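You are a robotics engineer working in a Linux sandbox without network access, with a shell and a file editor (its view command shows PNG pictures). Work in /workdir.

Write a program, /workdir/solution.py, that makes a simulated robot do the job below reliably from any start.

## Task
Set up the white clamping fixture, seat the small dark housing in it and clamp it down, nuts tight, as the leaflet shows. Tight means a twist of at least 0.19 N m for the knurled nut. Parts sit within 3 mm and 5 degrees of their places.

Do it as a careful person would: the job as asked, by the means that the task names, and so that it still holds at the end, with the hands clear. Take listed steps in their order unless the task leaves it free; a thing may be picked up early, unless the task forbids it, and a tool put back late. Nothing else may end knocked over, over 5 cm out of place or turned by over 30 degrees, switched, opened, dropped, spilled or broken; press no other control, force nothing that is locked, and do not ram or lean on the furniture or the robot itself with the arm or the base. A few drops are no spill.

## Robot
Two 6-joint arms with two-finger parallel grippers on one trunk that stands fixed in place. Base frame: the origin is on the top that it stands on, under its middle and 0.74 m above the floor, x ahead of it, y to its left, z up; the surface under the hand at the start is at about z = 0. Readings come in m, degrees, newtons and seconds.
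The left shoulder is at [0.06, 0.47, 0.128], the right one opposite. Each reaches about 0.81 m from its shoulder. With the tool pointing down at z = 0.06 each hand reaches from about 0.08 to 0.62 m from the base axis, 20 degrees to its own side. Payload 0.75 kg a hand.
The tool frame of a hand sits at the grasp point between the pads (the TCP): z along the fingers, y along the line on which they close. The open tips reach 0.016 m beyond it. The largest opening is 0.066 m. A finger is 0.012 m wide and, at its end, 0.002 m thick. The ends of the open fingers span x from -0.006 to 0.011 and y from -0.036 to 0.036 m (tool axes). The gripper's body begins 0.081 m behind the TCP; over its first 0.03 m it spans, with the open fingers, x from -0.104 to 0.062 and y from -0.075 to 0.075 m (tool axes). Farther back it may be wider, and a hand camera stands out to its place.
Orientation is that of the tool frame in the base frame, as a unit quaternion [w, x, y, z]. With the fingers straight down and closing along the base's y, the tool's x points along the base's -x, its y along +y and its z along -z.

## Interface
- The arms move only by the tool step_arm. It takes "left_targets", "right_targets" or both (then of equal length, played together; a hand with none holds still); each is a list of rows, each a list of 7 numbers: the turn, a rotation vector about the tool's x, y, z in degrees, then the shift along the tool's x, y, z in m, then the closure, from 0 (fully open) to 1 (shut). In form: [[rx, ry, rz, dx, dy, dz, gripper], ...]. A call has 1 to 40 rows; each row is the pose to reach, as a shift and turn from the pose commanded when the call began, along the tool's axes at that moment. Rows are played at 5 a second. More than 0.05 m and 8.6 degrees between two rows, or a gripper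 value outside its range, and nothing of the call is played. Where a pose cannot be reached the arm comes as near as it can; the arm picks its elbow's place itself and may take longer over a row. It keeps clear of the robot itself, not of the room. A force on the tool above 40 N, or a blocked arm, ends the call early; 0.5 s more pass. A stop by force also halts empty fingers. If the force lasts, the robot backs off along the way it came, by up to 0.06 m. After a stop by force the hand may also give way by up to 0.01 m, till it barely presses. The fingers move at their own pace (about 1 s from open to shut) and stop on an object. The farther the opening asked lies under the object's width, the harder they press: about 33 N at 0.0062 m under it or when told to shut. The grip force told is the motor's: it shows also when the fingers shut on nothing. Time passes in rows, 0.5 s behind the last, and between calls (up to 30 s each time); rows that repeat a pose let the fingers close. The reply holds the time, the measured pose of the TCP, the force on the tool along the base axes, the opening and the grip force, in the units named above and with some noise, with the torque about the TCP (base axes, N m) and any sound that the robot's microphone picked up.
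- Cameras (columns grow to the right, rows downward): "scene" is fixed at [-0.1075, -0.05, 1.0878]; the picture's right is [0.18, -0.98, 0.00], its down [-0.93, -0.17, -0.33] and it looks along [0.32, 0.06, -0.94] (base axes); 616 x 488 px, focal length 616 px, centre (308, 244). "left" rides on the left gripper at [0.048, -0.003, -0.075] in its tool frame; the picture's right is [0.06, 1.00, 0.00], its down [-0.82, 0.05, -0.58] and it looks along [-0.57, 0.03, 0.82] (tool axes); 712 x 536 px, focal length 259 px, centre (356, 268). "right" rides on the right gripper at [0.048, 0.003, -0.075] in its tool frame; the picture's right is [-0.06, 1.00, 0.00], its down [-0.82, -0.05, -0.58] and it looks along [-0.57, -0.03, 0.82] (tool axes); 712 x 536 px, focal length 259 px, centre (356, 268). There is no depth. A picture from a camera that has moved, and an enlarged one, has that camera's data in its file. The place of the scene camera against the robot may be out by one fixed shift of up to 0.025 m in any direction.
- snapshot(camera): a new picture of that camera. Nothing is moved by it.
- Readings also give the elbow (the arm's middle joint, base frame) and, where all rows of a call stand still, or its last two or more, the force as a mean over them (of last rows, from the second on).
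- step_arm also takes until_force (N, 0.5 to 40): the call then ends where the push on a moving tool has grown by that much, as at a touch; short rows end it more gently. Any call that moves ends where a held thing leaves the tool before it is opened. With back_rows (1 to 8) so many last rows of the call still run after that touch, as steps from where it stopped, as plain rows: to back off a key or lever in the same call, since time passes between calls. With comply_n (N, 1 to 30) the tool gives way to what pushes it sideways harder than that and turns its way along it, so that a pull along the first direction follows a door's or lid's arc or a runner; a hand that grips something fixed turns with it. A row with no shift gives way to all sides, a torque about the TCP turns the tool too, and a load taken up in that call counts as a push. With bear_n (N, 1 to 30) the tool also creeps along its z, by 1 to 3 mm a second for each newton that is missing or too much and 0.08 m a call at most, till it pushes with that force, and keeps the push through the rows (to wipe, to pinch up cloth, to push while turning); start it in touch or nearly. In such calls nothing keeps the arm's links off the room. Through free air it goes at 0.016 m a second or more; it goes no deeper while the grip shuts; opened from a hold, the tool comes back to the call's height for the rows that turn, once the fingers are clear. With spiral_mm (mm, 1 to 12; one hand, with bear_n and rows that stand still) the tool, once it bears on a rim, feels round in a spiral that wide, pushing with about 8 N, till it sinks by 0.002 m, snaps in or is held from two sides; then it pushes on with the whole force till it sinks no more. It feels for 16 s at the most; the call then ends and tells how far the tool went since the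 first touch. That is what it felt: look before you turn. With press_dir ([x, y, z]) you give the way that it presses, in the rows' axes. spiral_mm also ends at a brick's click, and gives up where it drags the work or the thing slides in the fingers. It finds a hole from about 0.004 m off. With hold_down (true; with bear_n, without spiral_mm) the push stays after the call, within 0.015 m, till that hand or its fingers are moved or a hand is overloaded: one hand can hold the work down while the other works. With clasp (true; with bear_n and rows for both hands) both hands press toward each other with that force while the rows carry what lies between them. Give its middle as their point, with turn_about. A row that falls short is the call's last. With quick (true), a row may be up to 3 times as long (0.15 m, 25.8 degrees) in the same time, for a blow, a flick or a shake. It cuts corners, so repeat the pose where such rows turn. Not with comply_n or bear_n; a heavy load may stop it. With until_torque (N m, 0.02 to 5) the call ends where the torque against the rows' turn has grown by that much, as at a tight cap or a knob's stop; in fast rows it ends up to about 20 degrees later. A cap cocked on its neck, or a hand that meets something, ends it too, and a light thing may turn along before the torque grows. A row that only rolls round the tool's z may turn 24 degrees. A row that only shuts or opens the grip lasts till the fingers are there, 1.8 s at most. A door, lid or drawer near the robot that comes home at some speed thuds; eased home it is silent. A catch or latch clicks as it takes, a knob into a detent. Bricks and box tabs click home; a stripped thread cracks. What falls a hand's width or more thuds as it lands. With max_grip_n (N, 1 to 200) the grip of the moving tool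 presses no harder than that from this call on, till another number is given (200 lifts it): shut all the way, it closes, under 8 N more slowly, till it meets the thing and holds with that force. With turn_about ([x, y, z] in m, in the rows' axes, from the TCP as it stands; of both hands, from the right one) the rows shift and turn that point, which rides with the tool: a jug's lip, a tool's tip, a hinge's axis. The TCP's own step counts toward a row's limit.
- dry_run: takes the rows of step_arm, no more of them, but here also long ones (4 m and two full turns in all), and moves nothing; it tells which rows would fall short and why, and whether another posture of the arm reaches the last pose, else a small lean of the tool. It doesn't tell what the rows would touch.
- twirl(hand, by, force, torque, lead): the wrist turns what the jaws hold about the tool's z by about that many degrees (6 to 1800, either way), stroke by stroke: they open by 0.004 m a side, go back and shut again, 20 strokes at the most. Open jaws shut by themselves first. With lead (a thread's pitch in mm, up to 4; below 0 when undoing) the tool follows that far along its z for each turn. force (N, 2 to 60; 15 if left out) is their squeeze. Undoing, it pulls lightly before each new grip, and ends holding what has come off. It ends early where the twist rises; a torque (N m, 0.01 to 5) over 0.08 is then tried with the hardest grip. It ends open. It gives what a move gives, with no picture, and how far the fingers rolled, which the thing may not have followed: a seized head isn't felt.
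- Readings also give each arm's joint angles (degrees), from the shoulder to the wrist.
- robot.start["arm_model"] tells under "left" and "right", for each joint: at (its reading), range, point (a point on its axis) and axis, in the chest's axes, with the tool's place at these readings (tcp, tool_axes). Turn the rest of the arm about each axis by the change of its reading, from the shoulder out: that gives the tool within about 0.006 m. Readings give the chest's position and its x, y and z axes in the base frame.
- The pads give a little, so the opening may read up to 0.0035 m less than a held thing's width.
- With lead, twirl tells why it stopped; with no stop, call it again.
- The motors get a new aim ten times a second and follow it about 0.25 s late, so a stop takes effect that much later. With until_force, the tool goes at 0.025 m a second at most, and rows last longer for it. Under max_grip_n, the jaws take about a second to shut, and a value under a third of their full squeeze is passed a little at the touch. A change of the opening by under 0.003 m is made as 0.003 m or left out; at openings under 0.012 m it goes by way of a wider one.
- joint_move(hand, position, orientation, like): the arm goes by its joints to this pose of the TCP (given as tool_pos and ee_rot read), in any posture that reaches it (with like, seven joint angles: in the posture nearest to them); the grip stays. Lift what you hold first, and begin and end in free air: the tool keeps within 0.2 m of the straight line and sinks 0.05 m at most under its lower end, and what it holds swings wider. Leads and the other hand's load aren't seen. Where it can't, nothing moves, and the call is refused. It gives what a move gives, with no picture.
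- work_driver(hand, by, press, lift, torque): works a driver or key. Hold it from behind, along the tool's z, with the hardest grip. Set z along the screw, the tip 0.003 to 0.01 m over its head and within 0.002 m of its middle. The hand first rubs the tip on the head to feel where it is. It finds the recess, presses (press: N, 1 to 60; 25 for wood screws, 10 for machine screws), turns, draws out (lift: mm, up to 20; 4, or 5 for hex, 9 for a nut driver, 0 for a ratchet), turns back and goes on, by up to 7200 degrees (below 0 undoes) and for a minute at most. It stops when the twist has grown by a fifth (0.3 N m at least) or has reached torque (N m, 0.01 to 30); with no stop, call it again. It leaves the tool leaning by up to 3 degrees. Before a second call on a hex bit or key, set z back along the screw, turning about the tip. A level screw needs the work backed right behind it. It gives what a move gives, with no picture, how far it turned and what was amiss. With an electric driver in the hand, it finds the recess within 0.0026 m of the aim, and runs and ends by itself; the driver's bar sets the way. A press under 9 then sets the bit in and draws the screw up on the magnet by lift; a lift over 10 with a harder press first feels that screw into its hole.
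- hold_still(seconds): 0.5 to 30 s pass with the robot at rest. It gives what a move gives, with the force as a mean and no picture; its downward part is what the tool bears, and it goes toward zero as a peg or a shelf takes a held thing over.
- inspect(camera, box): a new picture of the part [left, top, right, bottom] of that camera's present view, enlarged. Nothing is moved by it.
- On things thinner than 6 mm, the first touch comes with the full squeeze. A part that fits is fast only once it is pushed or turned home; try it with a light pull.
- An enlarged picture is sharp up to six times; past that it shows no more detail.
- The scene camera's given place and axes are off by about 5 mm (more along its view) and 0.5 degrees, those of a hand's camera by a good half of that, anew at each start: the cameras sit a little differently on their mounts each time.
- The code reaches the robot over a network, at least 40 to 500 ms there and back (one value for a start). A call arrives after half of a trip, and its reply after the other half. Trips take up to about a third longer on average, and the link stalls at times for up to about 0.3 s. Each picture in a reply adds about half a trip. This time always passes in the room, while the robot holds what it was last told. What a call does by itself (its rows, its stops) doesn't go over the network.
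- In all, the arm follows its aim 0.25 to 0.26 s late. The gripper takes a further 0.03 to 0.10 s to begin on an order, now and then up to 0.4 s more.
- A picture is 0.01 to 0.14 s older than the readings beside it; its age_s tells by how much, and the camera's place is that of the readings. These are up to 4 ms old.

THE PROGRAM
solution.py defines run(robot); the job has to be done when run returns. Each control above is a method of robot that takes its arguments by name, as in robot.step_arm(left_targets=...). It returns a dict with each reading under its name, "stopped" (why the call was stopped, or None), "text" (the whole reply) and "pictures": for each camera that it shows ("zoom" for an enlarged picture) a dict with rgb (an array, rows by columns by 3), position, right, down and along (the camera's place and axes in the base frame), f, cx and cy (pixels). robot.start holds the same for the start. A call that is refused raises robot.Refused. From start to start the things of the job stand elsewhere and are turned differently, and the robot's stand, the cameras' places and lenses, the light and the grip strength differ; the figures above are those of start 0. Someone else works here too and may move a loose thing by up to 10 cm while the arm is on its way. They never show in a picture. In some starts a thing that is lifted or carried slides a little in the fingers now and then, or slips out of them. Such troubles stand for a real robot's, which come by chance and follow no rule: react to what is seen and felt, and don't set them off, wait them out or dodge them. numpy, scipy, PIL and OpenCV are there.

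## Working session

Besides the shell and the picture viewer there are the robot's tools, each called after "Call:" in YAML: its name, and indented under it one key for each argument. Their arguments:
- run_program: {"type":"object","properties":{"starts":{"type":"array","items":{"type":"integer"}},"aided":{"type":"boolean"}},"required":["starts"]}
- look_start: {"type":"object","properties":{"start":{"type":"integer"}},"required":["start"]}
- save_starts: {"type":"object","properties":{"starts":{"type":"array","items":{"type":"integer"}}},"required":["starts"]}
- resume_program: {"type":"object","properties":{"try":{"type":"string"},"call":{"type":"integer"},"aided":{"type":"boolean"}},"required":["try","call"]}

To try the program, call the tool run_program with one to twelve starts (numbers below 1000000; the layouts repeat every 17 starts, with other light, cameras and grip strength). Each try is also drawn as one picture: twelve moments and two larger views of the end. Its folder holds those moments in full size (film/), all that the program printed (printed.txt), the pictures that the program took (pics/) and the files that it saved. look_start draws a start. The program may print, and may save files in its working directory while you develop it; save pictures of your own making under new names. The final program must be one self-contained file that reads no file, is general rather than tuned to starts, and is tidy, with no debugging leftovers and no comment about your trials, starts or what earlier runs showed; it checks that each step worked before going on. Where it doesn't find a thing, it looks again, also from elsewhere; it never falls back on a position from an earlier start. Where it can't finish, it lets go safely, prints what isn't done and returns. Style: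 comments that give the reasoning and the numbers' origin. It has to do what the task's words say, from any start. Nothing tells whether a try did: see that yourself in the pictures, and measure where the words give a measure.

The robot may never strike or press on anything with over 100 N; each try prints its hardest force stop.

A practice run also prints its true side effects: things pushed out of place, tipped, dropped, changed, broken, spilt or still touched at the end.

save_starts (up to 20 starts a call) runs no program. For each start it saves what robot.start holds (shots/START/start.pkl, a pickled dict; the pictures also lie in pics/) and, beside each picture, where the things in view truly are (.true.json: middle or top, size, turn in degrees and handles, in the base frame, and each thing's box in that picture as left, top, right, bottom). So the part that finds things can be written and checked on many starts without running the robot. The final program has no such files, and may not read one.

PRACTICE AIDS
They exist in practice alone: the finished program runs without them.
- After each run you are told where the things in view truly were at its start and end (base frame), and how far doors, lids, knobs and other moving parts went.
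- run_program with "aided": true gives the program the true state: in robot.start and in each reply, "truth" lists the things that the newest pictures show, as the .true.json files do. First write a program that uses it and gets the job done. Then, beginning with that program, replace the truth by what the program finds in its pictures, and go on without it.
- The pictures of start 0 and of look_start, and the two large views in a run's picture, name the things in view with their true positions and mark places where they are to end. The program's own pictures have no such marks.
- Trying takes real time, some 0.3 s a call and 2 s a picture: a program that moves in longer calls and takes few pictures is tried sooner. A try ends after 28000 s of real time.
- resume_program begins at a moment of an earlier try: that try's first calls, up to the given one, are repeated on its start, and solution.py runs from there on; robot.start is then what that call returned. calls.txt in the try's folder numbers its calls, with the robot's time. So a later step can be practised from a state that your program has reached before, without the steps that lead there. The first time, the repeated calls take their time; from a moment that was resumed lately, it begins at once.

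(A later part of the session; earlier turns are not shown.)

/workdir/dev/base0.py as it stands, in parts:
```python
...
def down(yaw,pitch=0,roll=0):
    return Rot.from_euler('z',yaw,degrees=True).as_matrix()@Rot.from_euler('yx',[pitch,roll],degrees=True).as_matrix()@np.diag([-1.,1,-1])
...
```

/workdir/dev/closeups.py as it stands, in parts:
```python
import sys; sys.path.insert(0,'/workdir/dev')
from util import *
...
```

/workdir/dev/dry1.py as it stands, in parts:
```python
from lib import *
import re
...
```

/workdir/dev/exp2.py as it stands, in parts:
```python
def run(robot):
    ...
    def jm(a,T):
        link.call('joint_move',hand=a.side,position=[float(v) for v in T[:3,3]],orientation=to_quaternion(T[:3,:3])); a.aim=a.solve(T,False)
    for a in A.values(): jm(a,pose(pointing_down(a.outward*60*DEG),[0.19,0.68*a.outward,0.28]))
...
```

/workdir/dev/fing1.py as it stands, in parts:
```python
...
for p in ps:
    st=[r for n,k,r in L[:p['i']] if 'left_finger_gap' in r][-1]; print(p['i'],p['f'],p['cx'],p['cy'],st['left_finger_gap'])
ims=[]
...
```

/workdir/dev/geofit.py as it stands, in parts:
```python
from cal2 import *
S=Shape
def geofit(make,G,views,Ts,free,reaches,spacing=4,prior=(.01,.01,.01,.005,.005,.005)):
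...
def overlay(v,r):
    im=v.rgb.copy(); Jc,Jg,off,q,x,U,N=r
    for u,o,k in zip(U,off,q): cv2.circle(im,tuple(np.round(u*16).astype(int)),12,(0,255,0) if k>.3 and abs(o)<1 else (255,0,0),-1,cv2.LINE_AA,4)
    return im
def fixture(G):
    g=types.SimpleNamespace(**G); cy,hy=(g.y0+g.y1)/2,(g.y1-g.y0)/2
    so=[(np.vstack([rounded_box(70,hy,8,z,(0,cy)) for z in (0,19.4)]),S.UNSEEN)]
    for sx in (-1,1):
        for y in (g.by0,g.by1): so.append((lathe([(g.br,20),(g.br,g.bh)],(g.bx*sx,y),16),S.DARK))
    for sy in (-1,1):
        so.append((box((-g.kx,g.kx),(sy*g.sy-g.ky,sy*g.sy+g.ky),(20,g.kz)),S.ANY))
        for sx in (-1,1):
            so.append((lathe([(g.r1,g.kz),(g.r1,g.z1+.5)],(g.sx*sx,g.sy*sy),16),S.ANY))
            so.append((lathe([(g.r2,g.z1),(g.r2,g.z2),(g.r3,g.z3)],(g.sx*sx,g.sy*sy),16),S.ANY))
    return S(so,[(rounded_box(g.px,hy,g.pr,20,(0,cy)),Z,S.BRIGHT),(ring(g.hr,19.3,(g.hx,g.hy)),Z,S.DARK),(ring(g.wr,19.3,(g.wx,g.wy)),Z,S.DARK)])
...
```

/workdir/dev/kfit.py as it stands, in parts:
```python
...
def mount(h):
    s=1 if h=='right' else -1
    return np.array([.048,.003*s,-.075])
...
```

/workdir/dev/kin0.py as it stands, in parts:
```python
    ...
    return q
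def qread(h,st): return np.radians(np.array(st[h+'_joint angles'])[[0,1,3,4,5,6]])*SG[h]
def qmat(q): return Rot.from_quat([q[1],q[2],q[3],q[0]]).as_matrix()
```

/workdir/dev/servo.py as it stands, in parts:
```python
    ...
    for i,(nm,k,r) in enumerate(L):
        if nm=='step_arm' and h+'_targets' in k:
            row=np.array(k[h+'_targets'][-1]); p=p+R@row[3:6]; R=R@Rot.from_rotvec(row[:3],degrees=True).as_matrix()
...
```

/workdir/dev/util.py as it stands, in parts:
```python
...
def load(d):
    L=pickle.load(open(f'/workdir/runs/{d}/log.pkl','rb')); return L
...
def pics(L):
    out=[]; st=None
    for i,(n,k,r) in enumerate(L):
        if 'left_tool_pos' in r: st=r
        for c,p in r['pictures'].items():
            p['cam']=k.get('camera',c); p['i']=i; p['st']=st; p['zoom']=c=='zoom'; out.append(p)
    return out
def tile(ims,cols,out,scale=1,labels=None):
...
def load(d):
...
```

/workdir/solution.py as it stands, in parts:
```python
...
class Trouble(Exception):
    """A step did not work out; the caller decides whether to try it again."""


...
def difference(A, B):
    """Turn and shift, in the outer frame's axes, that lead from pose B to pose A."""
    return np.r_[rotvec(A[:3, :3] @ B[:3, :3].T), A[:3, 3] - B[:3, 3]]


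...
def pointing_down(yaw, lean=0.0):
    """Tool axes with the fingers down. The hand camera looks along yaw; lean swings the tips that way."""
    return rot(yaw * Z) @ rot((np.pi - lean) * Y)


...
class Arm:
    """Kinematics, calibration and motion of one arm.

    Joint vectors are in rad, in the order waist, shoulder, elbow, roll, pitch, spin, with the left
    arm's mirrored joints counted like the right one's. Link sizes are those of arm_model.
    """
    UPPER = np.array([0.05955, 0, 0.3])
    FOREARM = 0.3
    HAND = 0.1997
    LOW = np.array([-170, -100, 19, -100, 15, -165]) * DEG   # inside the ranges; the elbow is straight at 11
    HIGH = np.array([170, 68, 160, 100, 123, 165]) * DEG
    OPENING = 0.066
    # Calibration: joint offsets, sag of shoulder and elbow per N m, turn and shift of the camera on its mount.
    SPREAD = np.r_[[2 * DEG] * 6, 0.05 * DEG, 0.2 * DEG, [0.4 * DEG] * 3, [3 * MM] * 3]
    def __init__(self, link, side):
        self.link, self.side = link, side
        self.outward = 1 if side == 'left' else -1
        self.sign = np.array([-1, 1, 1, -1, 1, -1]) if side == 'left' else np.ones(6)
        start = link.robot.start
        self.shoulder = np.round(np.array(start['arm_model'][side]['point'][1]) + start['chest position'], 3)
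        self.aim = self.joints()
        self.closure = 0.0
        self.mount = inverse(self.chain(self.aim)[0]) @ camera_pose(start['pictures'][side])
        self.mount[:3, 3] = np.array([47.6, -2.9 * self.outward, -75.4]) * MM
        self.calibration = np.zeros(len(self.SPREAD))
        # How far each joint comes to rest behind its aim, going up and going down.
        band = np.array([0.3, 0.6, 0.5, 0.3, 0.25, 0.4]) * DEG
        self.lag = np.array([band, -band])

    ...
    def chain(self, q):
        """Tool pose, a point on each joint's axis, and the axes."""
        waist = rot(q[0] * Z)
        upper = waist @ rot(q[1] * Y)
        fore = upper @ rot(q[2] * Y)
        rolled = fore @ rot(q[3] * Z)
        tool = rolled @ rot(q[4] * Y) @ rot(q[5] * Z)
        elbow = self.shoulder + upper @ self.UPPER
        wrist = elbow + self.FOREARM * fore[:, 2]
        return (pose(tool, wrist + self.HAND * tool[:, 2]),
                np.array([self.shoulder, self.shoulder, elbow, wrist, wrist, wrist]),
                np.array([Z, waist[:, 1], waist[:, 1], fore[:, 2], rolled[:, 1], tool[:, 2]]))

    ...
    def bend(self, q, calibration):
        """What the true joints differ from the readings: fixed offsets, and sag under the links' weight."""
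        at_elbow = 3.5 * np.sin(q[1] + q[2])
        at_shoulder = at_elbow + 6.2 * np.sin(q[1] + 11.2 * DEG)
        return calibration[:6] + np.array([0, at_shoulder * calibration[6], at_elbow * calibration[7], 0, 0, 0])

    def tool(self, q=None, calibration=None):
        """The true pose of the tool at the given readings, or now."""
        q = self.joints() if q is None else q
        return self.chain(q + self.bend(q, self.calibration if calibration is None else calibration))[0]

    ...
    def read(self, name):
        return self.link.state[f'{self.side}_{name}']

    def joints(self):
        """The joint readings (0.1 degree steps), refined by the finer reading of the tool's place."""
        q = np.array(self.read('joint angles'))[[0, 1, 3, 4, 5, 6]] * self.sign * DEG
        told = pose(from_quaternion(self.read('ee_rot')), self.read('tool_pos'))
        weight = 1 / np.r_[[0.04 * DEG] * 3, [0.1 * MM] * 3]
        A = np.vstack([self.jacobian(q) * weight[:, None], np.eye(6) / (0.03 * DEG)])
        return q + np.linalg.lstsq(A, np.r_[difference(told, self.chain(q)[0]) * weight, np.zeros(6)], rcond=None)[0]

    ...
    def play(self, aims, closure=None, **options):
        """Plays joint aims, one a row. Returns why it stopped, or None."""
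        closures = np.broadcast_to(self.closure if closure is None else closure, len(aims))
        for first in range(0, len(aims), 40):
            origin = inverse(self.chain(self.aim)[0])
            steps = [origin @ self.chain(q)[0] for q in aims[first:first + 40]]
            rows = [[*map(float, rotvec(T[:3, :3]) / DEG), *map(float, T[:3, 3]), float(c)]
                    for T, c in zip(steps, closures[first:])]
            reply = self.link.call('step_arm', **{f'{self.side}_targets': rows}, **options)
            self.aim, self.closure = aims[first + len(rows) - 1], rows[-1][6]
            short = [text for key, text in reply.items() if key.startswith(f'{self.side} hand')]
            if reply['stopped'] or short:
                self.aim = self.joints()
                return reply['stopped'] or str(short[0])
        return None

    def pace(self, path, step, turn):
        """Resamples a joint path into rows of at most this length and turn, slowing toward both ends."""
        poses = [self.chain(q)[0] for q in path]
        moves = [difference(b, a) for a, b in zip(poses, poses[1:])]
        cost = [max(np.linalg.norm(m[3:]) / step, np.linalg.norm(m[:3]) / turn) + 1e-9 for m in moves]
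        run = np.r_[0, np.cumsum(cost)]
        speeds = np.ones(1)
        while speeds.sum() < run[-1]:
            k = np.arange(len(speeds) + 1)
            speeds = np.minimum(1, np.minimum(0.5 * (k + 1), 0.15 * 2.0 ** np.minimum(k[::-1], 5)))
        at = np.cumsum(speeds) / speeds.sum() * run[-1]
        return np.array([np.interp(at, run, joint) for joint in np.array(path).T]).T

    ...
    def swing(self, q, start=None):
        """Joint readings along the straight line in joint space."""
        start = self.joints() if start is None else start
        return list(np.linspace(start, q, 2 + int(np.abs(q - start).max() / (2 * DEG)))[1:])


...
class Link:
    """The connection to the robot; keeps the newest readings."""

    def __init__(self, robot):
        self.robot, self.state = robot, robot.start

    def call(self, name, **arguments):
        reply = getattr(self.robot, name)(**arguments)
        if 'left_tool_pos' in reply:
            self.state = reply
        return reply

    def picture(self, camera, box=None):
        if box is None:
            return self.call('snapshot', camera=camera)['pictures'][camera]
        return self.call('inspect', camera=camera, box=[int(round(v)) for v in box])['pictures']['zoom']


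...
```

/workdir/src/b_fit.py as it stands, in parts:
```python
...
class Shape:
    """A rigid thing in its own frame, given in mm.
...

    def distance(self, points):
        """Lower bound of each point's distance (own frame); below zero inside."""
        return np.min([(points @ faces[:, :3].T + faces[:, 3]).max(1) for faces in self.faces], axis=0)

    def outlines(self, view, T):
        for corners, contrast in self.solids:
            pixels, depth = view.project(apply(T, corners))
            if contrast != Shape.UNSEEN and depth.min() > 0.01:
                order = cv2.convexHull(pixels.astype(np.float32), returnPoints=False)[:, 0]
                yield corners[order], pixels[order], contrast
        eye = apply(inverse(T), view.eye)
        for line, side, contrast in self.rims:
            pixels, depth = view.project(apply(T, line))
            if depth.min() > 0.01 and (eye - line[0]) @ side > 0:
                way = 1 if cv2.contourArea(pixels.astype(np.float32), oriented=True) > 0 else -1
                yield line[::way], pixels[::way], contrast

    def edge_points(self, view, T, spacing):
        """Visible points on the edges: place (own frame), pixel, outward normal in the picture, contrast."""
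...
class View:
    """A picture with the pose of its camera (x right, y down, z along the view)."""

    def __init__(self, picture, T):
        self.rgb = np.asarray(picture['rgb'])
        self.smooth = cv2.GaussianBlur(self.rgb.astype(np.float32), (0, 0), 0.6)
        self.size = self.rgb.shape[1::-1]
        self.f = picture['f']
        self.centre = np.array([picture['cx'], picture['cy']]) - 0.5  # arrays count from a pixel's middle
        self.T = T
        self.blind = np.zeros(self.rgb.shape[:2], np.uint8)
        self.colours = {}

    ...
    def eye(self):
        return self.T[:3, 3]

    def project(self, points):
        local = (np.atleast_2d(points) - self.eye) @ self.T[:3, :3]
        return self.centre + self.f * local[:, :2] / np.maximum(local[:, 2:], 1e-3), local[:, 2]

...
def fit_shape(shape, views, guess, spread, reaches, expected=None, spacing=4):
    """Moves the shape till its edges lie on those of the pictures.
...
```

View /workdir/tmp/a.png

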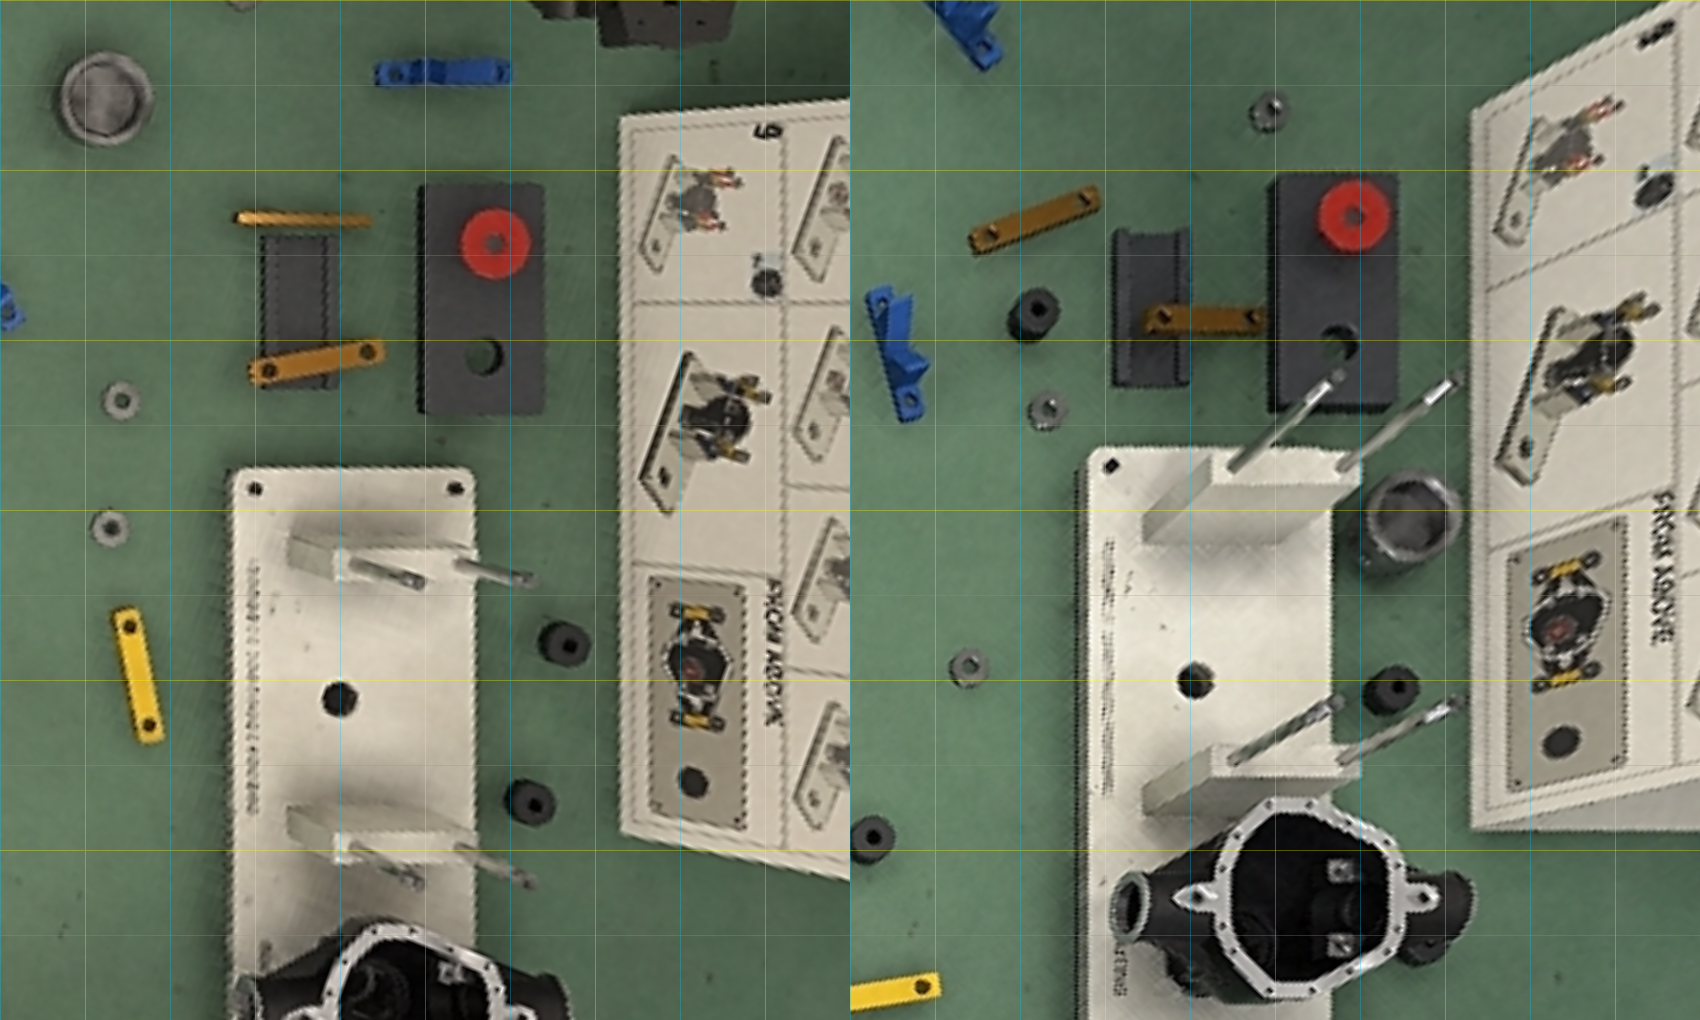

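```bash
cd /workdir; mkdir -p old; cp src/*.py old/; cat > src/a_geometry.py <<'EOF'
import itertools

import cv2
import numpy as np
from scipy.optimize import least_squares
from scipy.spatial import ConvexHull

MM = 1e-3
DEG = np.pi / 180
X, Y, Z = np.eye(3)


class Trouble(Exception):
    """A step did not work out; the caller decides whether to try it again."""


# ---------------------------------------------------------------- geometry
# Poses are 4 x 4 matrices. These helpers also take whole stacks of them.

def length(v):
    return np.linalg.norm(v, axis=-1)


def unit(v):
    return np.asarray(v, float) / np.maximum(length(v), 1e-12)[..., None]


def wrap(angle, period=2 * np.pi):
    return (angle + period / 2) % period - period / 2


def rot(axis, angle):
    K = np.cross(np.eye(3), np.asarray(axis, float)[..., None, :])
    angle = np.asarray(angle, float)[..., None, None]
    return np.eye(3) + np.sin(angle) * K + (1 - np.cos(angle)) * K @ K


def rotvec(R):
    if R.ndim > 2:
        return np.array([rotvec(one) for one in R]).reshape(*R.shape[:-1])
    skew = np.array([R[2, 1] - R[1, 2], R[0, 2] - R[2, 0], R[1, 0] - R[0, 1]]) / 2
    sine, cosine = length(skew), (np.trace(R) - 1) / 2
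    if sine < 1e-6:
        return skew if cosine > 0 else cv2.Rodrigues(np.array(R))[0].ravel()
    return skew * np.arctan2(sine, cosine) / sine


def from_quaternion(q):
    return rot(unit(q[1:]), 2 * np.arctan2(length(q[1:]), q[0]))


def to_quaternion(R):
    v = rotvec(R)
    return [float(np.cos(length(v) / 2)), *map(float, unit(v) * np.sin(length(v) / 2))]


def pose(R=np.eye(3), p=(0, 0, 0)):
    T = np.zeros(np.broadcast_shapes(np.shape(R)[:-2], np.shape(p)[:-1]) + (4, 4))
    T[..., :3, :3], T[..., :3, 3], T[..., 3, 3] = R, p, 1
    return T


def axes(T):
    return T[..., :3, :3]


def place(T):
    return T[..., :3, 3]


def inverse(T):
    back = axes(T).swapaxes(-1, -2)
    return pose(back, -(back @ place(T)[..., None])[..., 0])


def apply(T, points):
    points = np.asarray(points, float)
    return points @ axes(T).swapaxes(-1, -2) + (place(T) if points.ndim == 1 else place(T)[..., None, :])


def shifted(T, shift):
    return pose(axes(T), place(T) + shift)


def raised(T, height):
    return shifted(T, np.multiply.outer(height, Z))


def turned(T, R, about):
    return pose(R, about) @ shifted(T, -about)


def difference(A, B):
    """Turn and shift, in the outer frame's axes, that lead from pose B to pose A."""
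    return np.concatenate([rotvec(axes(A) @ axes(B).swapaxes(-1, -2)), place(A) - place(B)], -1)


def nudged(T, change):
    turn = change[..., :3]
    return pose(rot(unit(turn), length(turn)) @ axes(T), place(T) + change[..., 3:])


def heading(T):
    return np.arctan2(T[..., 1, 0], T[..., 0, 0])


def tilt(T):
    return np.arccos(np.clip(T[..., 2, 2], -1, 1))


def apart(A, B):
    """Distance of two poses as seen from above."""
    return length(place(A)[..., :2] - place(B)[..., :2])


def pointing_down(yaw, lean=0.0):
    """Tool axes with the fingers down. The hand camera looks along yaw; lean swings the tips that way."""
    return rot(Z, yaw) @ rot(Y, np.pi - lean)


def at_level(outline, z):
    return np.c_[outline, np.full(len(outline), z)]


def ring(radius, z, centre=(0, 0), n=32):
    a = np.arange(n) * 2 * np.pi / n
    return at_level(np.c_[np.cos(a), np.sin(a)] * radius + centre, z)


def rounded_box(half_x, half_y, radius, z, centre=(0, 0)):
    a = (np.arange(4)[:, None] + np.linspace(0, 1, 4)).ravel() * np.pi / 2
    corners = np.repeat([(1, 1), (-1, 1), (-1, -1), (1, -1)], 4, axis=0) * (half_x - radius, half_y - radius)
    return at_level(corners + radius * np.c_[np.cos(a), np.sin(a)] + centre, z)


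def slab(half_x, half_y, radius, zs, centre=(0, 0)):
    return np.vstack([rounded_box(half_x, half_y, radius, z, centre) for z in zs])


def lathe(profile, centre=(0, 0), n=32):
    return np.vstack([ring(r, z, centre, n) for r, z in profile])


def box(xs, ys, zs):
    return np.array(list(itertools.product(xs, ys, zs)), float)
EOF
python - <<'EOF'
s=open('/workdir/old/b_fit.py').read()
s=s.replace('''    def distance(self, points):
        """Lower bound of each point's distance (own frame); below zero inside."""
        return np.min([(points @ faces[:, :3].T + faces[:, 3]).max(1) for faces in self.faces], axis=0)
''','''    def distance(self, points):
        """Lower bound of each point's distance (own frame); below zero inside. Only near ones get much care."""
        def from_bounds(some, corners):
            return length(some - np.clip(some, corners.min(0), corners.max(0)))

        result = from_bounds(points, self.corners)
        near = np.flatnonzero(result < 0.07)
        result[near] = 0.07
        for (corners, _), faces in zip(self.solids, self.faces):
            rough = from_bounds(points[near], corners)
            close = rough < 0.04
            fine = (points[near[close]] @ faces[:, :3].T + faces[:, 3]).max(1, initial=-1)
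            rough[close] = np.where(fine < 0, fine, np.maximum(fine, rough[close]))
            result[near] = np.minimum(result[near], rough)
        return result
''')
s=s.replace('''    def __init__(self, picture, T):
        self.rgb''','''    # Each colour as a test on log(red / green) and log(blue / green), counted from the mat's own values,
    # which cancels the camera's colour cast. Above zero is that colour.
    COLOURS = {'blue': lambda r, b: b - 0.5,
               'amber': lambda r, b: np.minimum(r - 0.3, r - b - 0.5),
               'red': lambda r, b: r - 1.0,
               'mat': lambda r, b: 2 * (0.17 - np.hypot(r, b))}

    def __init__(self, picture, T, mat=(0, 0)):
        self.mat = mat
        self.rgb''')
s=s.replace('''    def project(self, points):''','''    def chroma(self):
        logs = np.log(self.smooth + 4)  # the 4 keeps the grain of black areas from looking coloured
        return logs[..., 0] - logs[..., 1] - self.mat[0], logs[..., 2] - logs[..., 1] - self.mat[1]

    def colour(self, name):
        """From 0 to 1, how surely each pixel has this colour."""
        if name not in self.colours:
            self.colours[name] = np.clip(0.5 + 3 * self.COLOURS[name](*self.chroma()), 0, 1).astype(np.float32)
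        return self.colours[name]

    def project(self, points):''')
open('/workdir/src/b_fit.py','w').write(s)
EOF
cat > src/c_things.py <<'EOF'


# ---------------------------------------------------------------- the things of the job
# All sizes are in mm and were measured in enlarged pictures of the parts. A part's frame sits in the
# middle of its underside, with x along its length; the fixture's sits on the bench between the studs.

STUDS = [(x, y) for y in (78, -78) for x in (29, -29)]
STUD_TOP, PLATE_TOP, BLOCK_TOP = 173, 20, 89
CUP_HOLE = (-8, -8.3)
NOSE = (5.5, -8.2)


def fixture_shape():
    solids = [(slab(70, 175, 8, (0, PLATE_TOP - 0.6), (0, -49)), Shape.UNSEEN)]
    solids += [(lathe([(3.5, PLATE_TOP), (3.5, PLATE_TOP + 3)], bolt, 12), Shape.DARK)
               for bolt in itertools.product((-58, 58), (-212, 114))]
    solids += [(box((-40, 40), (y - 9, y + 9), (PLATE_TOP, BLOCK_TOP)), Shape.ANY) for y in (-78, 78)]
    for stud in STUDS:
        solids += [(lathe([(3.8, BLOCK_TOP), (3.8, 155.5)], stud, 16), Shape.ANY),
                   (lathe([(4, 155), (4, 170.5), (3, STUD_TOP)], stud, 16), Shape.ANY)]
    return Shape(solids, [(rounded_box(70, 175, 8, PLATE_TOP, (0, -49)), Z, Shape.BRIGHT),
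                          (ring(10.1, PLATE_TOP - 0.6, CUP_HOLE), Z, Shape.DARK),
                          (ring(20.8, PLATE_TOP - 0.6, (-5.3, -168.6)), Z, Shape.DARK)])


def strap_shape(thickness, colour, *extra):
    """A 78 x 14 mm strap with two stud holes; seen from either face."""
    holes = [(ring(4.3, z, (x, 0)), side, Shape.HOLE) for x in (-29, 29) for z, side in ((thickness - 0.7, Z), (0.7, -Z))]
    return Shape([(slab(39, 7, 2, (0, thickness)), Shape.COLOUR), *extra], holes, colour)


def saddle_shape():
    horn = np.array([(x, y, z) for x, z in ((0, 6), (18, 24), (21, 24), (21, 6)) for y in (-7, 7)], float)
    return strap_shape(6, 'blue', (horn, Shape.COLOUR), (horn * (-1, 1, 1), Shape.COLOUR))


FLANGE = np.array([(-21.5, 50.8), (-5.5, 50.8), (1.5, 49.2), (36.5, 32.6), (40.3, 29), (45.2, 18.5), (46.3, 13),
                   (46.3, -14), (44.8, -19.5), (40, -29.5), (36.8, -32.3), (2, -50), (-3, -51), (-21, -51),
                   (-25.5, -49.7), (-44.2, -30.5), (-49.3, -18.5), (-50.7, -12), (-50.7, 11), (-49.2, 17.5),
                   (-42.8, 32), (-39.8, 36), (-26.5, 49)])
OPENING = np.array([(-18, 43), (-6, 43), (-1.5, 41.8), (31.5, 26.3), (34.3, 23.5), (37.3, 16.8), (38.2, 12),
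                    (38.2, -12.5), (37.2, -17), (34.6, -23), (32, -25.5), (0, -42), (-4, -43.1), (-18.5, -43.1),
                    (-22, -42), (-37, -26), (-41.6, -17), (-42.8, -11), (-42.8, 11), (-41.8, 15.5), (-36.5, 27),
                    (-34, 30.3), (-22, 41.8)])


def housing_shape():
    """Black on the whole, so only the bright machined flange and its two lugs count as edges."""
    long_lug = np.array([(-50.7, -7.5), (-60, -7.3), (-70, -3.3), (-72.2, 0), (-70, 3.2), (-60, 7.1), (-50.7, 7.4)])
    short_lug = np.array([(46.3, 7.5), (55.7, 7.4), (61.6, 5.3), (63.6, 0), (61.6, -5.1), (55.7, -7.1), (46.3, -7.4)])
    outline = np.vstack([FLANGE[:7], short_lug, FLANGE[7:18], long_lug, FLANGE[18:]])
    bowl = np.vstack([at_level(FLANGE, 119.6), at_level(0.95 * FLANGE, 85), ring(24, 45, NOSE, 12)])
    tubes = lathe([(19, -84), (19, 84)], n=12)[:, [2, 1, 0]] + (0, 0, 100)
    solids = [bowl, tubes, lathe([(20, 0), (22, 45)], NOSE, 12)]
    return Shape([(solid, Shape.UNSEEN) for solid in solids],
                 [(at_level(outline, 120), Z, Shape.BRIGHT), (at_level(OPENING, 120), Z, Shape.DARK)])


def finger_shape(gap):
    """Both fingers in the tool frame: a wedge that thins to the tip, and the bow at its root."""
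    wedge = np.array([(8.5, 0, 16), (-1, 0, 16), (8.5, 1.3, 16), (-1, 1.3, 16),
                      (21.7, 4.3, -41), (22.5, 19, -40), (-18.9, 7.5, -58), (-18.9, 22, -58)])
    bow = np.array([(x, y, z) for x, z in ((22, -41), (27.5, -46), (28.5, -53), (22, -72), (-20, -72), (-20, -56))
                    for y in (4.5, 27)])
    return Shape([((solid + (0, gap / MM / 2, 0)) * (1, side, 1), contrast)
                  for solid, contrast in ((wedge, Shape.DARK), (bow, Shape.UNSEEN)) for side in (1, -1)])


class Kind:
    """A kind of part. width: across the grip. tips: height of the fingertips over its underside."""

    def __init__(self, name, count, shape, width, tips, symmetry):
        self.name, self.count, self.shape = name, count, shape
        self.width, self.tips = width * MM, tips * MM
        self.height = shape.corners[:, 2].max()
        self.round = symmetry > 2
        self.turns = pose(rot(Z, np.arange(symmetry) * 2 * np.pi / symmetry))


ROUND = 24  # a round part is tried in steps of 15 degrees
CUP = Kind('locating cup', 1, Shape([(lathe([(26.8, 10), (26.8, 28.6)]), Shape.UNSEEN), (lathe([(9.8, 0), (9.8, 10)]), Shape.UNSEEN)],
                                    [(ring(26.6, 29), Z, Shape.ANY), (ring(22.2, 29), Z, Shape.ANY)]), 54, 16, ROUND)
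PAD = Kind('nose pad', 1, Shape([(lathe([(19.5, 0), (19.5, 3)]), Shape.COLOUR)], [(ring(5, 3), Z, Shape.HOLE)], 'red'), 39, 0, ROUND)
PACKING = Kind('packing piece', 2, strap_shape(6, 'amber'), 14, 0, 2)
SADDLE = Kind('vee saddle', 2, saddle_shape(), 14, 0, 2)
HOUSING = Kind('housing', 1, housing_shape(), 8, 100, 1)
BAR = Kind('clamp bar', 2, strap_shape(12, 'amber'), 14, 4.5, 2)
WASHER = Kind('thick washer', 4, Shape([(lathe([(11, 0), (11, 4.5), (10.5, 5)]), Shape.UNSEEN)],
                                       [(ring(10.6, 5), Z, Shape.ANY), (ring(4.7, 4.9), Z, Shape.ANY)]), 22, 0, ROUND)
NUT = Kind('knurled nut', 4, Shape([(lathe([(12.6, 0), (12.6, 18.3), (12, 19)]), Shape.DARK)],
                                   [(ring(4.5, 18.8), Z, Shape.DARK)]), 25.5, 7, ROUND)
KINDS = CUP, PAD, PACKING, SADDLE, HOUSING, BAR, WASHER, NUT

FIXTURE = fixture_shape()
# What belongs to the station, in the fixture's frame: the leaflet on its stand, the pad's rack and the pieces' rack.
STATION = Shape([(np.array([(x, y, z) for x, z in ((162, 0), (300, 280), (330, 0)) for y in (-92, 336)], float), Shape.UNSEEN),
                 (box((45, 115), (157, 289), (0, 12)), Shape.UNSEEN), (box((-45, 0), (172, 262), (0, 8)), Shape.UNSEEN)])
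# The robot's own pole and the feet of its arms, in the base frame.
STAND = Shape([(lathe(profile, centre, 12), Shape.UNSEEN) for profile, centre in (
    ([(44, 0), (44, 12), (28, 40)], (0, 0)), ([(18, 0), (18, 700)], (0, 0)),
    *[(profile, (60, y)) for y in (-470, 470) for profile in ([(108, 0), (108, 15)], [(72, 0), (72, 150)])])])


class Part:
    """One part and where it is. held: its pose in the tool's frame while it is carried."""

    def __init__(self, kind, T, score=1.0):
        self.kind, self.T, self.score = kind, T, score
        self.held = None
EOF
cat > src/d_arm.py <<'EOF'


# ---------------------------------------------------------------- one arm

class Link:
    """The connection to the robot; keeps the newest readings."""

    def __init__(self, robot):
        self.robot, self.state = robot, robot.start

    def call(self, name, **arguments):
        reply = getattr(self.robot, name)(**arguments)
        if 'left_tool_pos' in reply:
            self.state = reply
        return reply

    def picture(self, camera, box=None):
        if box is None:
            return self.call('snapshot', camera=camera)['pictures'][camera]
        return self.call('inspect', camera=camera, box=[int(round(v)) for v in box])['pictures']['zoom']


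def camera_pose(picture):
    left, _, right = np.linalg.svd(np.c_[picture['right'], picture['down'], picture['along']])
    return pose(left @ right, picture['position'])


class Arm:
    """Kinematics, calibration and motion of one arm.

    Joint vectors are in rad, in the order waist, shoulder, elbow, roll, pitch, spin, with the left
    arm's mirrored joints counted like the right one's. Link sizes are those of arm_model.
    """
    UPPER = np.array([0.05955, 0, 0.3])
    FOREARM = 0.3
    HAND = 0.1997
    OPENING = 0.066
    # Calibration: joint offsets, sag of shoulder and elbow per N m, turn and shift of the camera on its mount.
    SPREAD = np.r_[[2 * DEG] * 6, 0.03 * DEG, 0.15 * DEG, [0.3 * DEG] * 3, [3 * MM] * 3]

    def __init__(self, link, side):
        self.link, self.side = link, side
        self.outward = 1 if side == 'left' else -1
        self.sign = np.array([-1, 1, 1, -1, 1, -1]) if side == 'left' else np.ones(6)
        # A little inside the joints' ranges. The elbow is straight at 11 degrees, the wrist's axes line up at
        # pitch 0, and the robot won't turn a waist more than 77 degrees toward its trunk.
        self.low = np.array([-75.5 if side == 'left' else -120, -95, 20, -100, 15, -168]) * DEG
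        self.high = np.array([120 if side == 'left' else 75.5, 68, 160, 100, 122, 168]) * DEG
        start = link.robot.start
        self.shoulder = np.round(np.array(start['arm_model'][side]['point'][1]) + start['chest position'], 3)
        self.aim = self.joints()
        self.aim_known = False
        self.closure = 0.0
        self.mount = inverse(self.chain(self.aim)[0]) @ camera_pose(start['pictures'][side])
        self.mount[:3, 3] = np.array([47.6, -2.9 * self.outward, -75.4]) * MM
        self.calibration = np.zeros(len(self.SPREAD))
        self.bias = np.zeros(6)
        self.part = None

    # -- kinematics

    def chain(self, q):
        """Tool pose, a point on each joint's axis, and the axes."""
        waist = rot(Z, q[..., 0])
        upper = waist @ rot(Y, q[..., 1])
        fore = upper @ rot(Y, q[..., 2])
        rolled = fore @ rot(Z, q[..., 3])
        tool = rolled @ rot(Y, q[..., 4]) @ rot(Z, q[..., 5])
        elbow = self.shoulder + upper @ self.UPPER
        wrist = elbow + self.FOREARM * fore[..., 2]
        return (pose(tool, wrist + self.HAND * tool[..., 2]), [self.shoulder, self.shoulder, elbow, wrist, wrist, wrist],
                [Z, waist[..., 1], waist[..., 1], fore[..., 2], rolled[..., 1], tool[..., 2]])

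    def jacobian(self, q, point=(0, 0, 0)):
        """Turn of the tool and shift of a point on it, for each joint."""
        T, points, joint_axes = self.chain(q)
        return np.hstack([joint_axes, np.cross(joint_axes, apply(T, point) - points)]).T

    def bend(self, q, calibration):
        """What the true joints differ from the readings: fixed offsets, and sag under the links' weight."""
        at_elbow = 3.5 * np.sin(q[..., 1] + q[..., 2])
        at_shoulder = at_elbow + 6.2 * np.sin(q[..., 1] + 11.2 * DEG)
        sag = np.zeros_like(q)
        sag[..., 1], sag[..., 2] = at_shoulder * calibration[6], at_elbow * calibration[7]
        return calibration[:6] + sag

    def tool(self, q=None, calibration=None):
        """The true pose of the tool at the given readings, or now."""
        q = self.joints() if q is None else q
        return self.chain(q + self.bend(q, self.calibration if calibration is None else calibration))[0]

    def camera_on_tool(self, calibration=None):
        return nudged(self.mount, (self.calibration if calibration is None else calibration)[8:])

    def solve(self, T):
        """The readings at which the tool truly has this pose (elbow up). See slack for whether it can."""
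        wrist = place(T) - self.HAND * T[..., :3, 2] - self.shoulder
        upper, crank = length(self.UPPER), np.arctan2(self.UPPER[0], self.UPPER[2])
        fold = np.arccos(np.clip((length(wrist) ** 2 - upper ** 2 - self.FOREARM ** 2) / (2 * upper * self.FOREARM), -1, 1))
        waist = np.arctan2(wrist[..., 1], wrist[..., 0])
        shoulder = (np.arctan2(length(wrist[..., :2]), wrist[..., 2]) - crank
                    - np.arctan2(self.FOREARM * np.sin(fold), upper + self.FOREARM * np.cos(fold)))
        rest = (rot(Z, waist) @ rot(Y, shoulder + fold + crank)).swapaxes(-1, -2) @ axes(T)
        q = np.stack([waist, shoulder, fold + crank, np.arctan2(rest[..., 1, 2], rest[..., 0, 2]),
                      tilt(rest), np.arctan2(rest[..., 2, 1], -rest[..., 2, 0])], -1)
        return q - self.bend(q, self.calibration)

    def slack(self, q):
        """How far the joints are from their ends; below zero the pose is out of reach."""
        return np.minimum(q - self.low, self.high - q).min(-1)

    def straight(self, T, start=None):
        """Joint readings along the straight line to a pose, as near as the joints' ranges allow."""
        start = self.tool() if start is None else start
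        move = difference(T, start)
        count = 1 + int(max(length(move[3:]) / 0.01, length(move[:3]) / (3 * DEG)))
        path = self.solve(nudged(start, np.outer(np.arange(1, count + 1) / count, move)))
        return np.clip(path, self.low - DEG, self.high + DEG)

    @staticmethod
    def swing(start, end):
        """Joint readings along the straight line in joint space."""
        return np.linspace(start, end, 2 + int((np.abs(end - start) * [3, 3, 2, 1, 1, 0.5]).max() / (4 * DEG)))[1:]

    # -- readings

    def read(self, name):
        return self.link.state[f'{self.side}_{name}']

    def joints(self):
        """The joint readings (0.1 degree steps), refined by the finer reading of the tool's place."""
        q = np.array(self.read('joint angles'))[[0, 1, 3, 4, 5, 6]] * self.sign * DEG
        told = pose(from_quaternion(self.read('ee_rot')), self.read('tool_pos'))
        weight = 1 / np.r_[[0.04 * DEG] * 3, [0.1 * MM] * 3]
        A = np.vstack([self.jacobian(q) * weight[:, None], np.eye(6) / (0.03 * DEG)])
        return q + np.linalg.lstsq(A, np.r_[difference(told, self.chain(q)[0]) * weight, np.zeros(6)], rcond=None)[0]

    @property
    def gap(self):
        return self.read('finger_gap')

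    # -- motion

    def play(self, aims, gap=None, **options):
        """Plays joint aims, one a row, with the fingers asked to this gap. Returns why it stopped, or None."""
        if gap is not None:
            self.closure = float(np.clip(1 - gap / self.OPENING, 0, 1))
        for first in range(0, len(aims), 40):
            chunk = np.array(aims[first:first + 40])
            steps = inverse(self.chain(self.aim)[0]) @ self.chain(chunk)[0]
            rows = np.c_[rotvec(axes(steps)) / DEG, place(steps), np.full(len(chunk), self.closure)]
            reply = self.link.call('step_arm', **{f'{self.side}_targets': rows.tolist()}, **options)
            self.aim = chunk[-1]
            short = [str(text) for key, text in reply.items() if key.startswith(f'{self.side} hand')]
            if reply['stopped'] or short:
                self.lose_aim()
                return reply['stopped'] or short[0]
        return None

    def lose_aim(self):
        """Rows count from the commanded pose. After a stop that pose is only known to be near the readings."""
        self.aim, self.aim_known, self.bias = self.joints(), False, np.zeros(6)

    def renew_aim(self):
        """In free air, joint_move gives the arm a commanded pose that is known exactly."""
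        if not self.aim_known:
            T = self.chain(self.aim)[0]
            self.link.call('joint_move', hand=self.side, position=place(T).tolist(), orientation=to_quaternion(axes(T)))
            self.aim_known, self.bias = True, np.zeros(6)

    def band(self, q):
        """How far friction leaves each joint behind its aim. At waist and shoulder it grows with the arm's reach."""
        reach = length(self.chain(q)[1][3][..., :2] - self.shoulder[:2])
        return (np.array([0.1, 0.1, 0.5, 0.2, 0.18, 0.25]) + np.multiply.outer(reach, [0.4, 1.2, 0, 0, 0, 0])) * DEG

    def pace(self, path, step, turn):
        """Resamples a joint path into rows of at most this length and turn, slowing toward both ends."""
        poses = self.chain(path)[0]
        moves = difference(poses[1:], poses[:-1])
        run = np.r_[0, np.cumsum(np.maximum(length(moves[:, 3:]) / step, length(moves[:, :3]) / turn) + 1e-9)]
        speeds = np.ones(1)
        while speeds.sum() < run[-1]:
            k = np.arange(len(speeds) + 1)
            speeds = np.minimum(1, np.minimum(0.5 * (k + 1), 0.15 * 2.0 ** np.minimum(k[::-1], 5)))
        at = np.cumsum(speeds) / speeds.sum() * run[-1]
        return np.array([np.interp(at, run, joint) for joint in path.T]).T

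    def follow(self, path, step=0.035, turn=6.5 * DEG, gap=None, free=True):
        """Moves through these joint readings, each aim leading by the joint's lag. Returns why it stopped, or None.

        free: nothing is touched on the way, so what is left over at the end can be learnt from.
        """
        start = anchor = self.joints()
        rows = self.pace(np.vstack([start, path]), step, turn)
        way, travel, lead, aims = np.zeros(6), np.zeros(6), self.aim - start, []
        for q, band in zip(rows, self.band(rows)):
            moving = np.abs(q - anchor) > 0.04 * DEG
            travel = np.where(moving, np.where(np.sign(q - anchor) == way, travel, 0) + np.abs(q - anchor), travel)
            way = np.where(moving, np.sign(q - anchor), way)
            anchor = np.where(moving, q, anchor)
            lead = np.where(way != 0, self.bias + way * band, lead)
            aims.append(np.clip(q + lead, self.low - 1.3 * DEG, self.high + 1.3 * DEG))
        stopped = self.play(aims + aims[-1:], gap)
        if free and not stopped:
            missed = np.clip(rows[-1] - self.joints(), -DEG, DEG)
            note('lag', side=self.side, q=rows[-1], missed=missed, way=way, travel=travel, bias=self.bias, band=band, known=self.aim_known, step=step)  # DEV
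            self.bias = self.bias + 0.6 * missed * (travel > 0.5 * DEG)
        return stopped

    def line(self, T, step=0.02, **options):
        return self.follow(self.straight(T), step, **options)

    def grip(self, gap):
        self.play([self.aim], gap)
EOF
cat > dev/lib.py <<'EOF'
import sys; sys.path.insert(0,'/workdir/dev')
from util import *
import types, glob, json, time
def note(*a,**k): pass
for f in sorted(glob.glob('/workdir/src/*.py')): exec(compile(open(f).read(),f,'exec'))
np.set_printoptions(suppress=True,linewidth=170,precision=3)
def shot(s):
    st=pickle.load(open(f'/workdir/shots/{s}/start.pkl','rb')); T={}
    for c in ('scene','left','right'):
        for t in json.load(open(f'/workdir/shots/{s}/pics/000_{c}.true.json'))['things']: T[(t['name'],tuple(t['centre']))]=t
    return st,list(T.values())
def draw(v,shape,T,im=None,col=(0,255,0),sp=4):
    im=v.rgb.copy() if im is None else im
    for u in shape.edge_points(v,T,sp)[1]: cv2.circle(im,tuple(np.round(u*16).astype(int)),10,col,-1,cv2.LINE_AA,4)
    return im
EOF
python - <<'EOF'
import re
s=open('/workdir/dev/geofit.py').read()
s=s[:s.index('def fixture(G)')].replace('from cal2 import *','from lib import *')
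open('/workdir/dev/geofit2.py','w').write(s)
EOF
cat > dev/fing3.py <<'EOF'
from geofit2 import *
def make(G):
    g=types.SimpleNamespace(**G)
    w=np.array([(g.x1,g.y0,16),(g.x0,g.y0,16),(g.x1,g.t,16),(g.x0,g.t,16),(21.7,4.3,-41),(g.kx,g.ky,-40),(g.bx,g.by,-58),(-18.9,22,-58)])
    bow = np.array([(x, y, z) for x, z in ((22, -41), (27.5, -46), (28.5, -53), (22, -72), (-20, -72), (-20, -56)) for y in (4.5, 27)])
    return S([((s+(0,32.95,0))*(1,k,1),c) for s,c in ((w,S.DARK),(bow,S.UNSEEN)) for k in (1,-1)])
G=dict(x1=8.5,x0=-1,y0=0,t=1.3,kx=22.5,ky=19,bx=-18.9,by=7.5)
views,Ts=[],[]
for s in range(17):
    st,_=shot(s); link=Link(types.SimpleNamespace(start=st))
    for side in ('left','right'):
        a=Arm(link,side); v=View(st['pictures'][side],a.mount); v.blind[430:]=1; v.blind[:,:100]=1; v.blind[:,-100:]=1
        f=fit_shape(make(G),[v],pose(),[.005]*3+[.003]*3,(16,12,8,5,3,2)); views.append(v); Ts.append(f.T)
        print(s,side,round(f.support,2),(apply(f.T,[.004,0,.016])/MM-[4,0,16]).round(1),(rotvec(axes(f.T))/DEG).round(1))
rows=geofit(make,G,views,Ts,['x0','t','ky','by'],(2,2,2,2),prior=[.002]*3+[.003]*3)
D=np.array([np.r_[apply(T,[.004,0,.016])/MM-[4,0,16],rotvec(axes(T))/DEG] for T in Ts]); print(D.mean(0),D.std(0))
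tile([overlay(views[i],rows[i]) for i in (0,3,4,9)],2,'tmp/a.png')
EOF
python dev/fing3.py | tail -14
```

```text
11 left 0.52 [-2.3  0.9  4.5] [-0.1  0.4  0.2]
11 right 0.42 [ 0.3 -0.8  4.4] [-0.1  0.5  0.2]
12 left 0.51 [-0.5 -1.6  1.8] [-0.   0.5  0.1]
12 right 0.5 [-3.1  0.5  7. ] [ 0.   0.4 -0. ]
13 left 0.51 [-0.8 -1.3  1.9] [-0.1  0.4  0.3]
13 right 0.51 [-3.2 -3.2  7.5] [-0.   0.4  0.1]
14 left 0.49 [-2.8 -0.2  6.6] [-0.1  0.4  0.2]
14 right 0.47 [-1.9  3.5  4.8] [-0.1  0.3  0.1]
15 left 0.52 [-0.6  1.   4.5] [-0.   0.5  0.1]
15 right 0.44 [-4.5 -1.4 10.5] [ 0.   0.2 -0. ]
16 left 0.51 [ 0.3 -0.7 -0.1] [-0.   0.6  0.1]
16 right 0.38 [-2.3 -0.   8.9] [ 0.2  0.2 -0.3]
x0=2.56(0.19) t=4.22(0.25) ky=20.51(0.26) by=5.00(0.10)
[-2.436 -0.089  5.658 -0.004  0.454 -0.014] [1.81  2.093 3.049 0.166 0.209 0.163]
```

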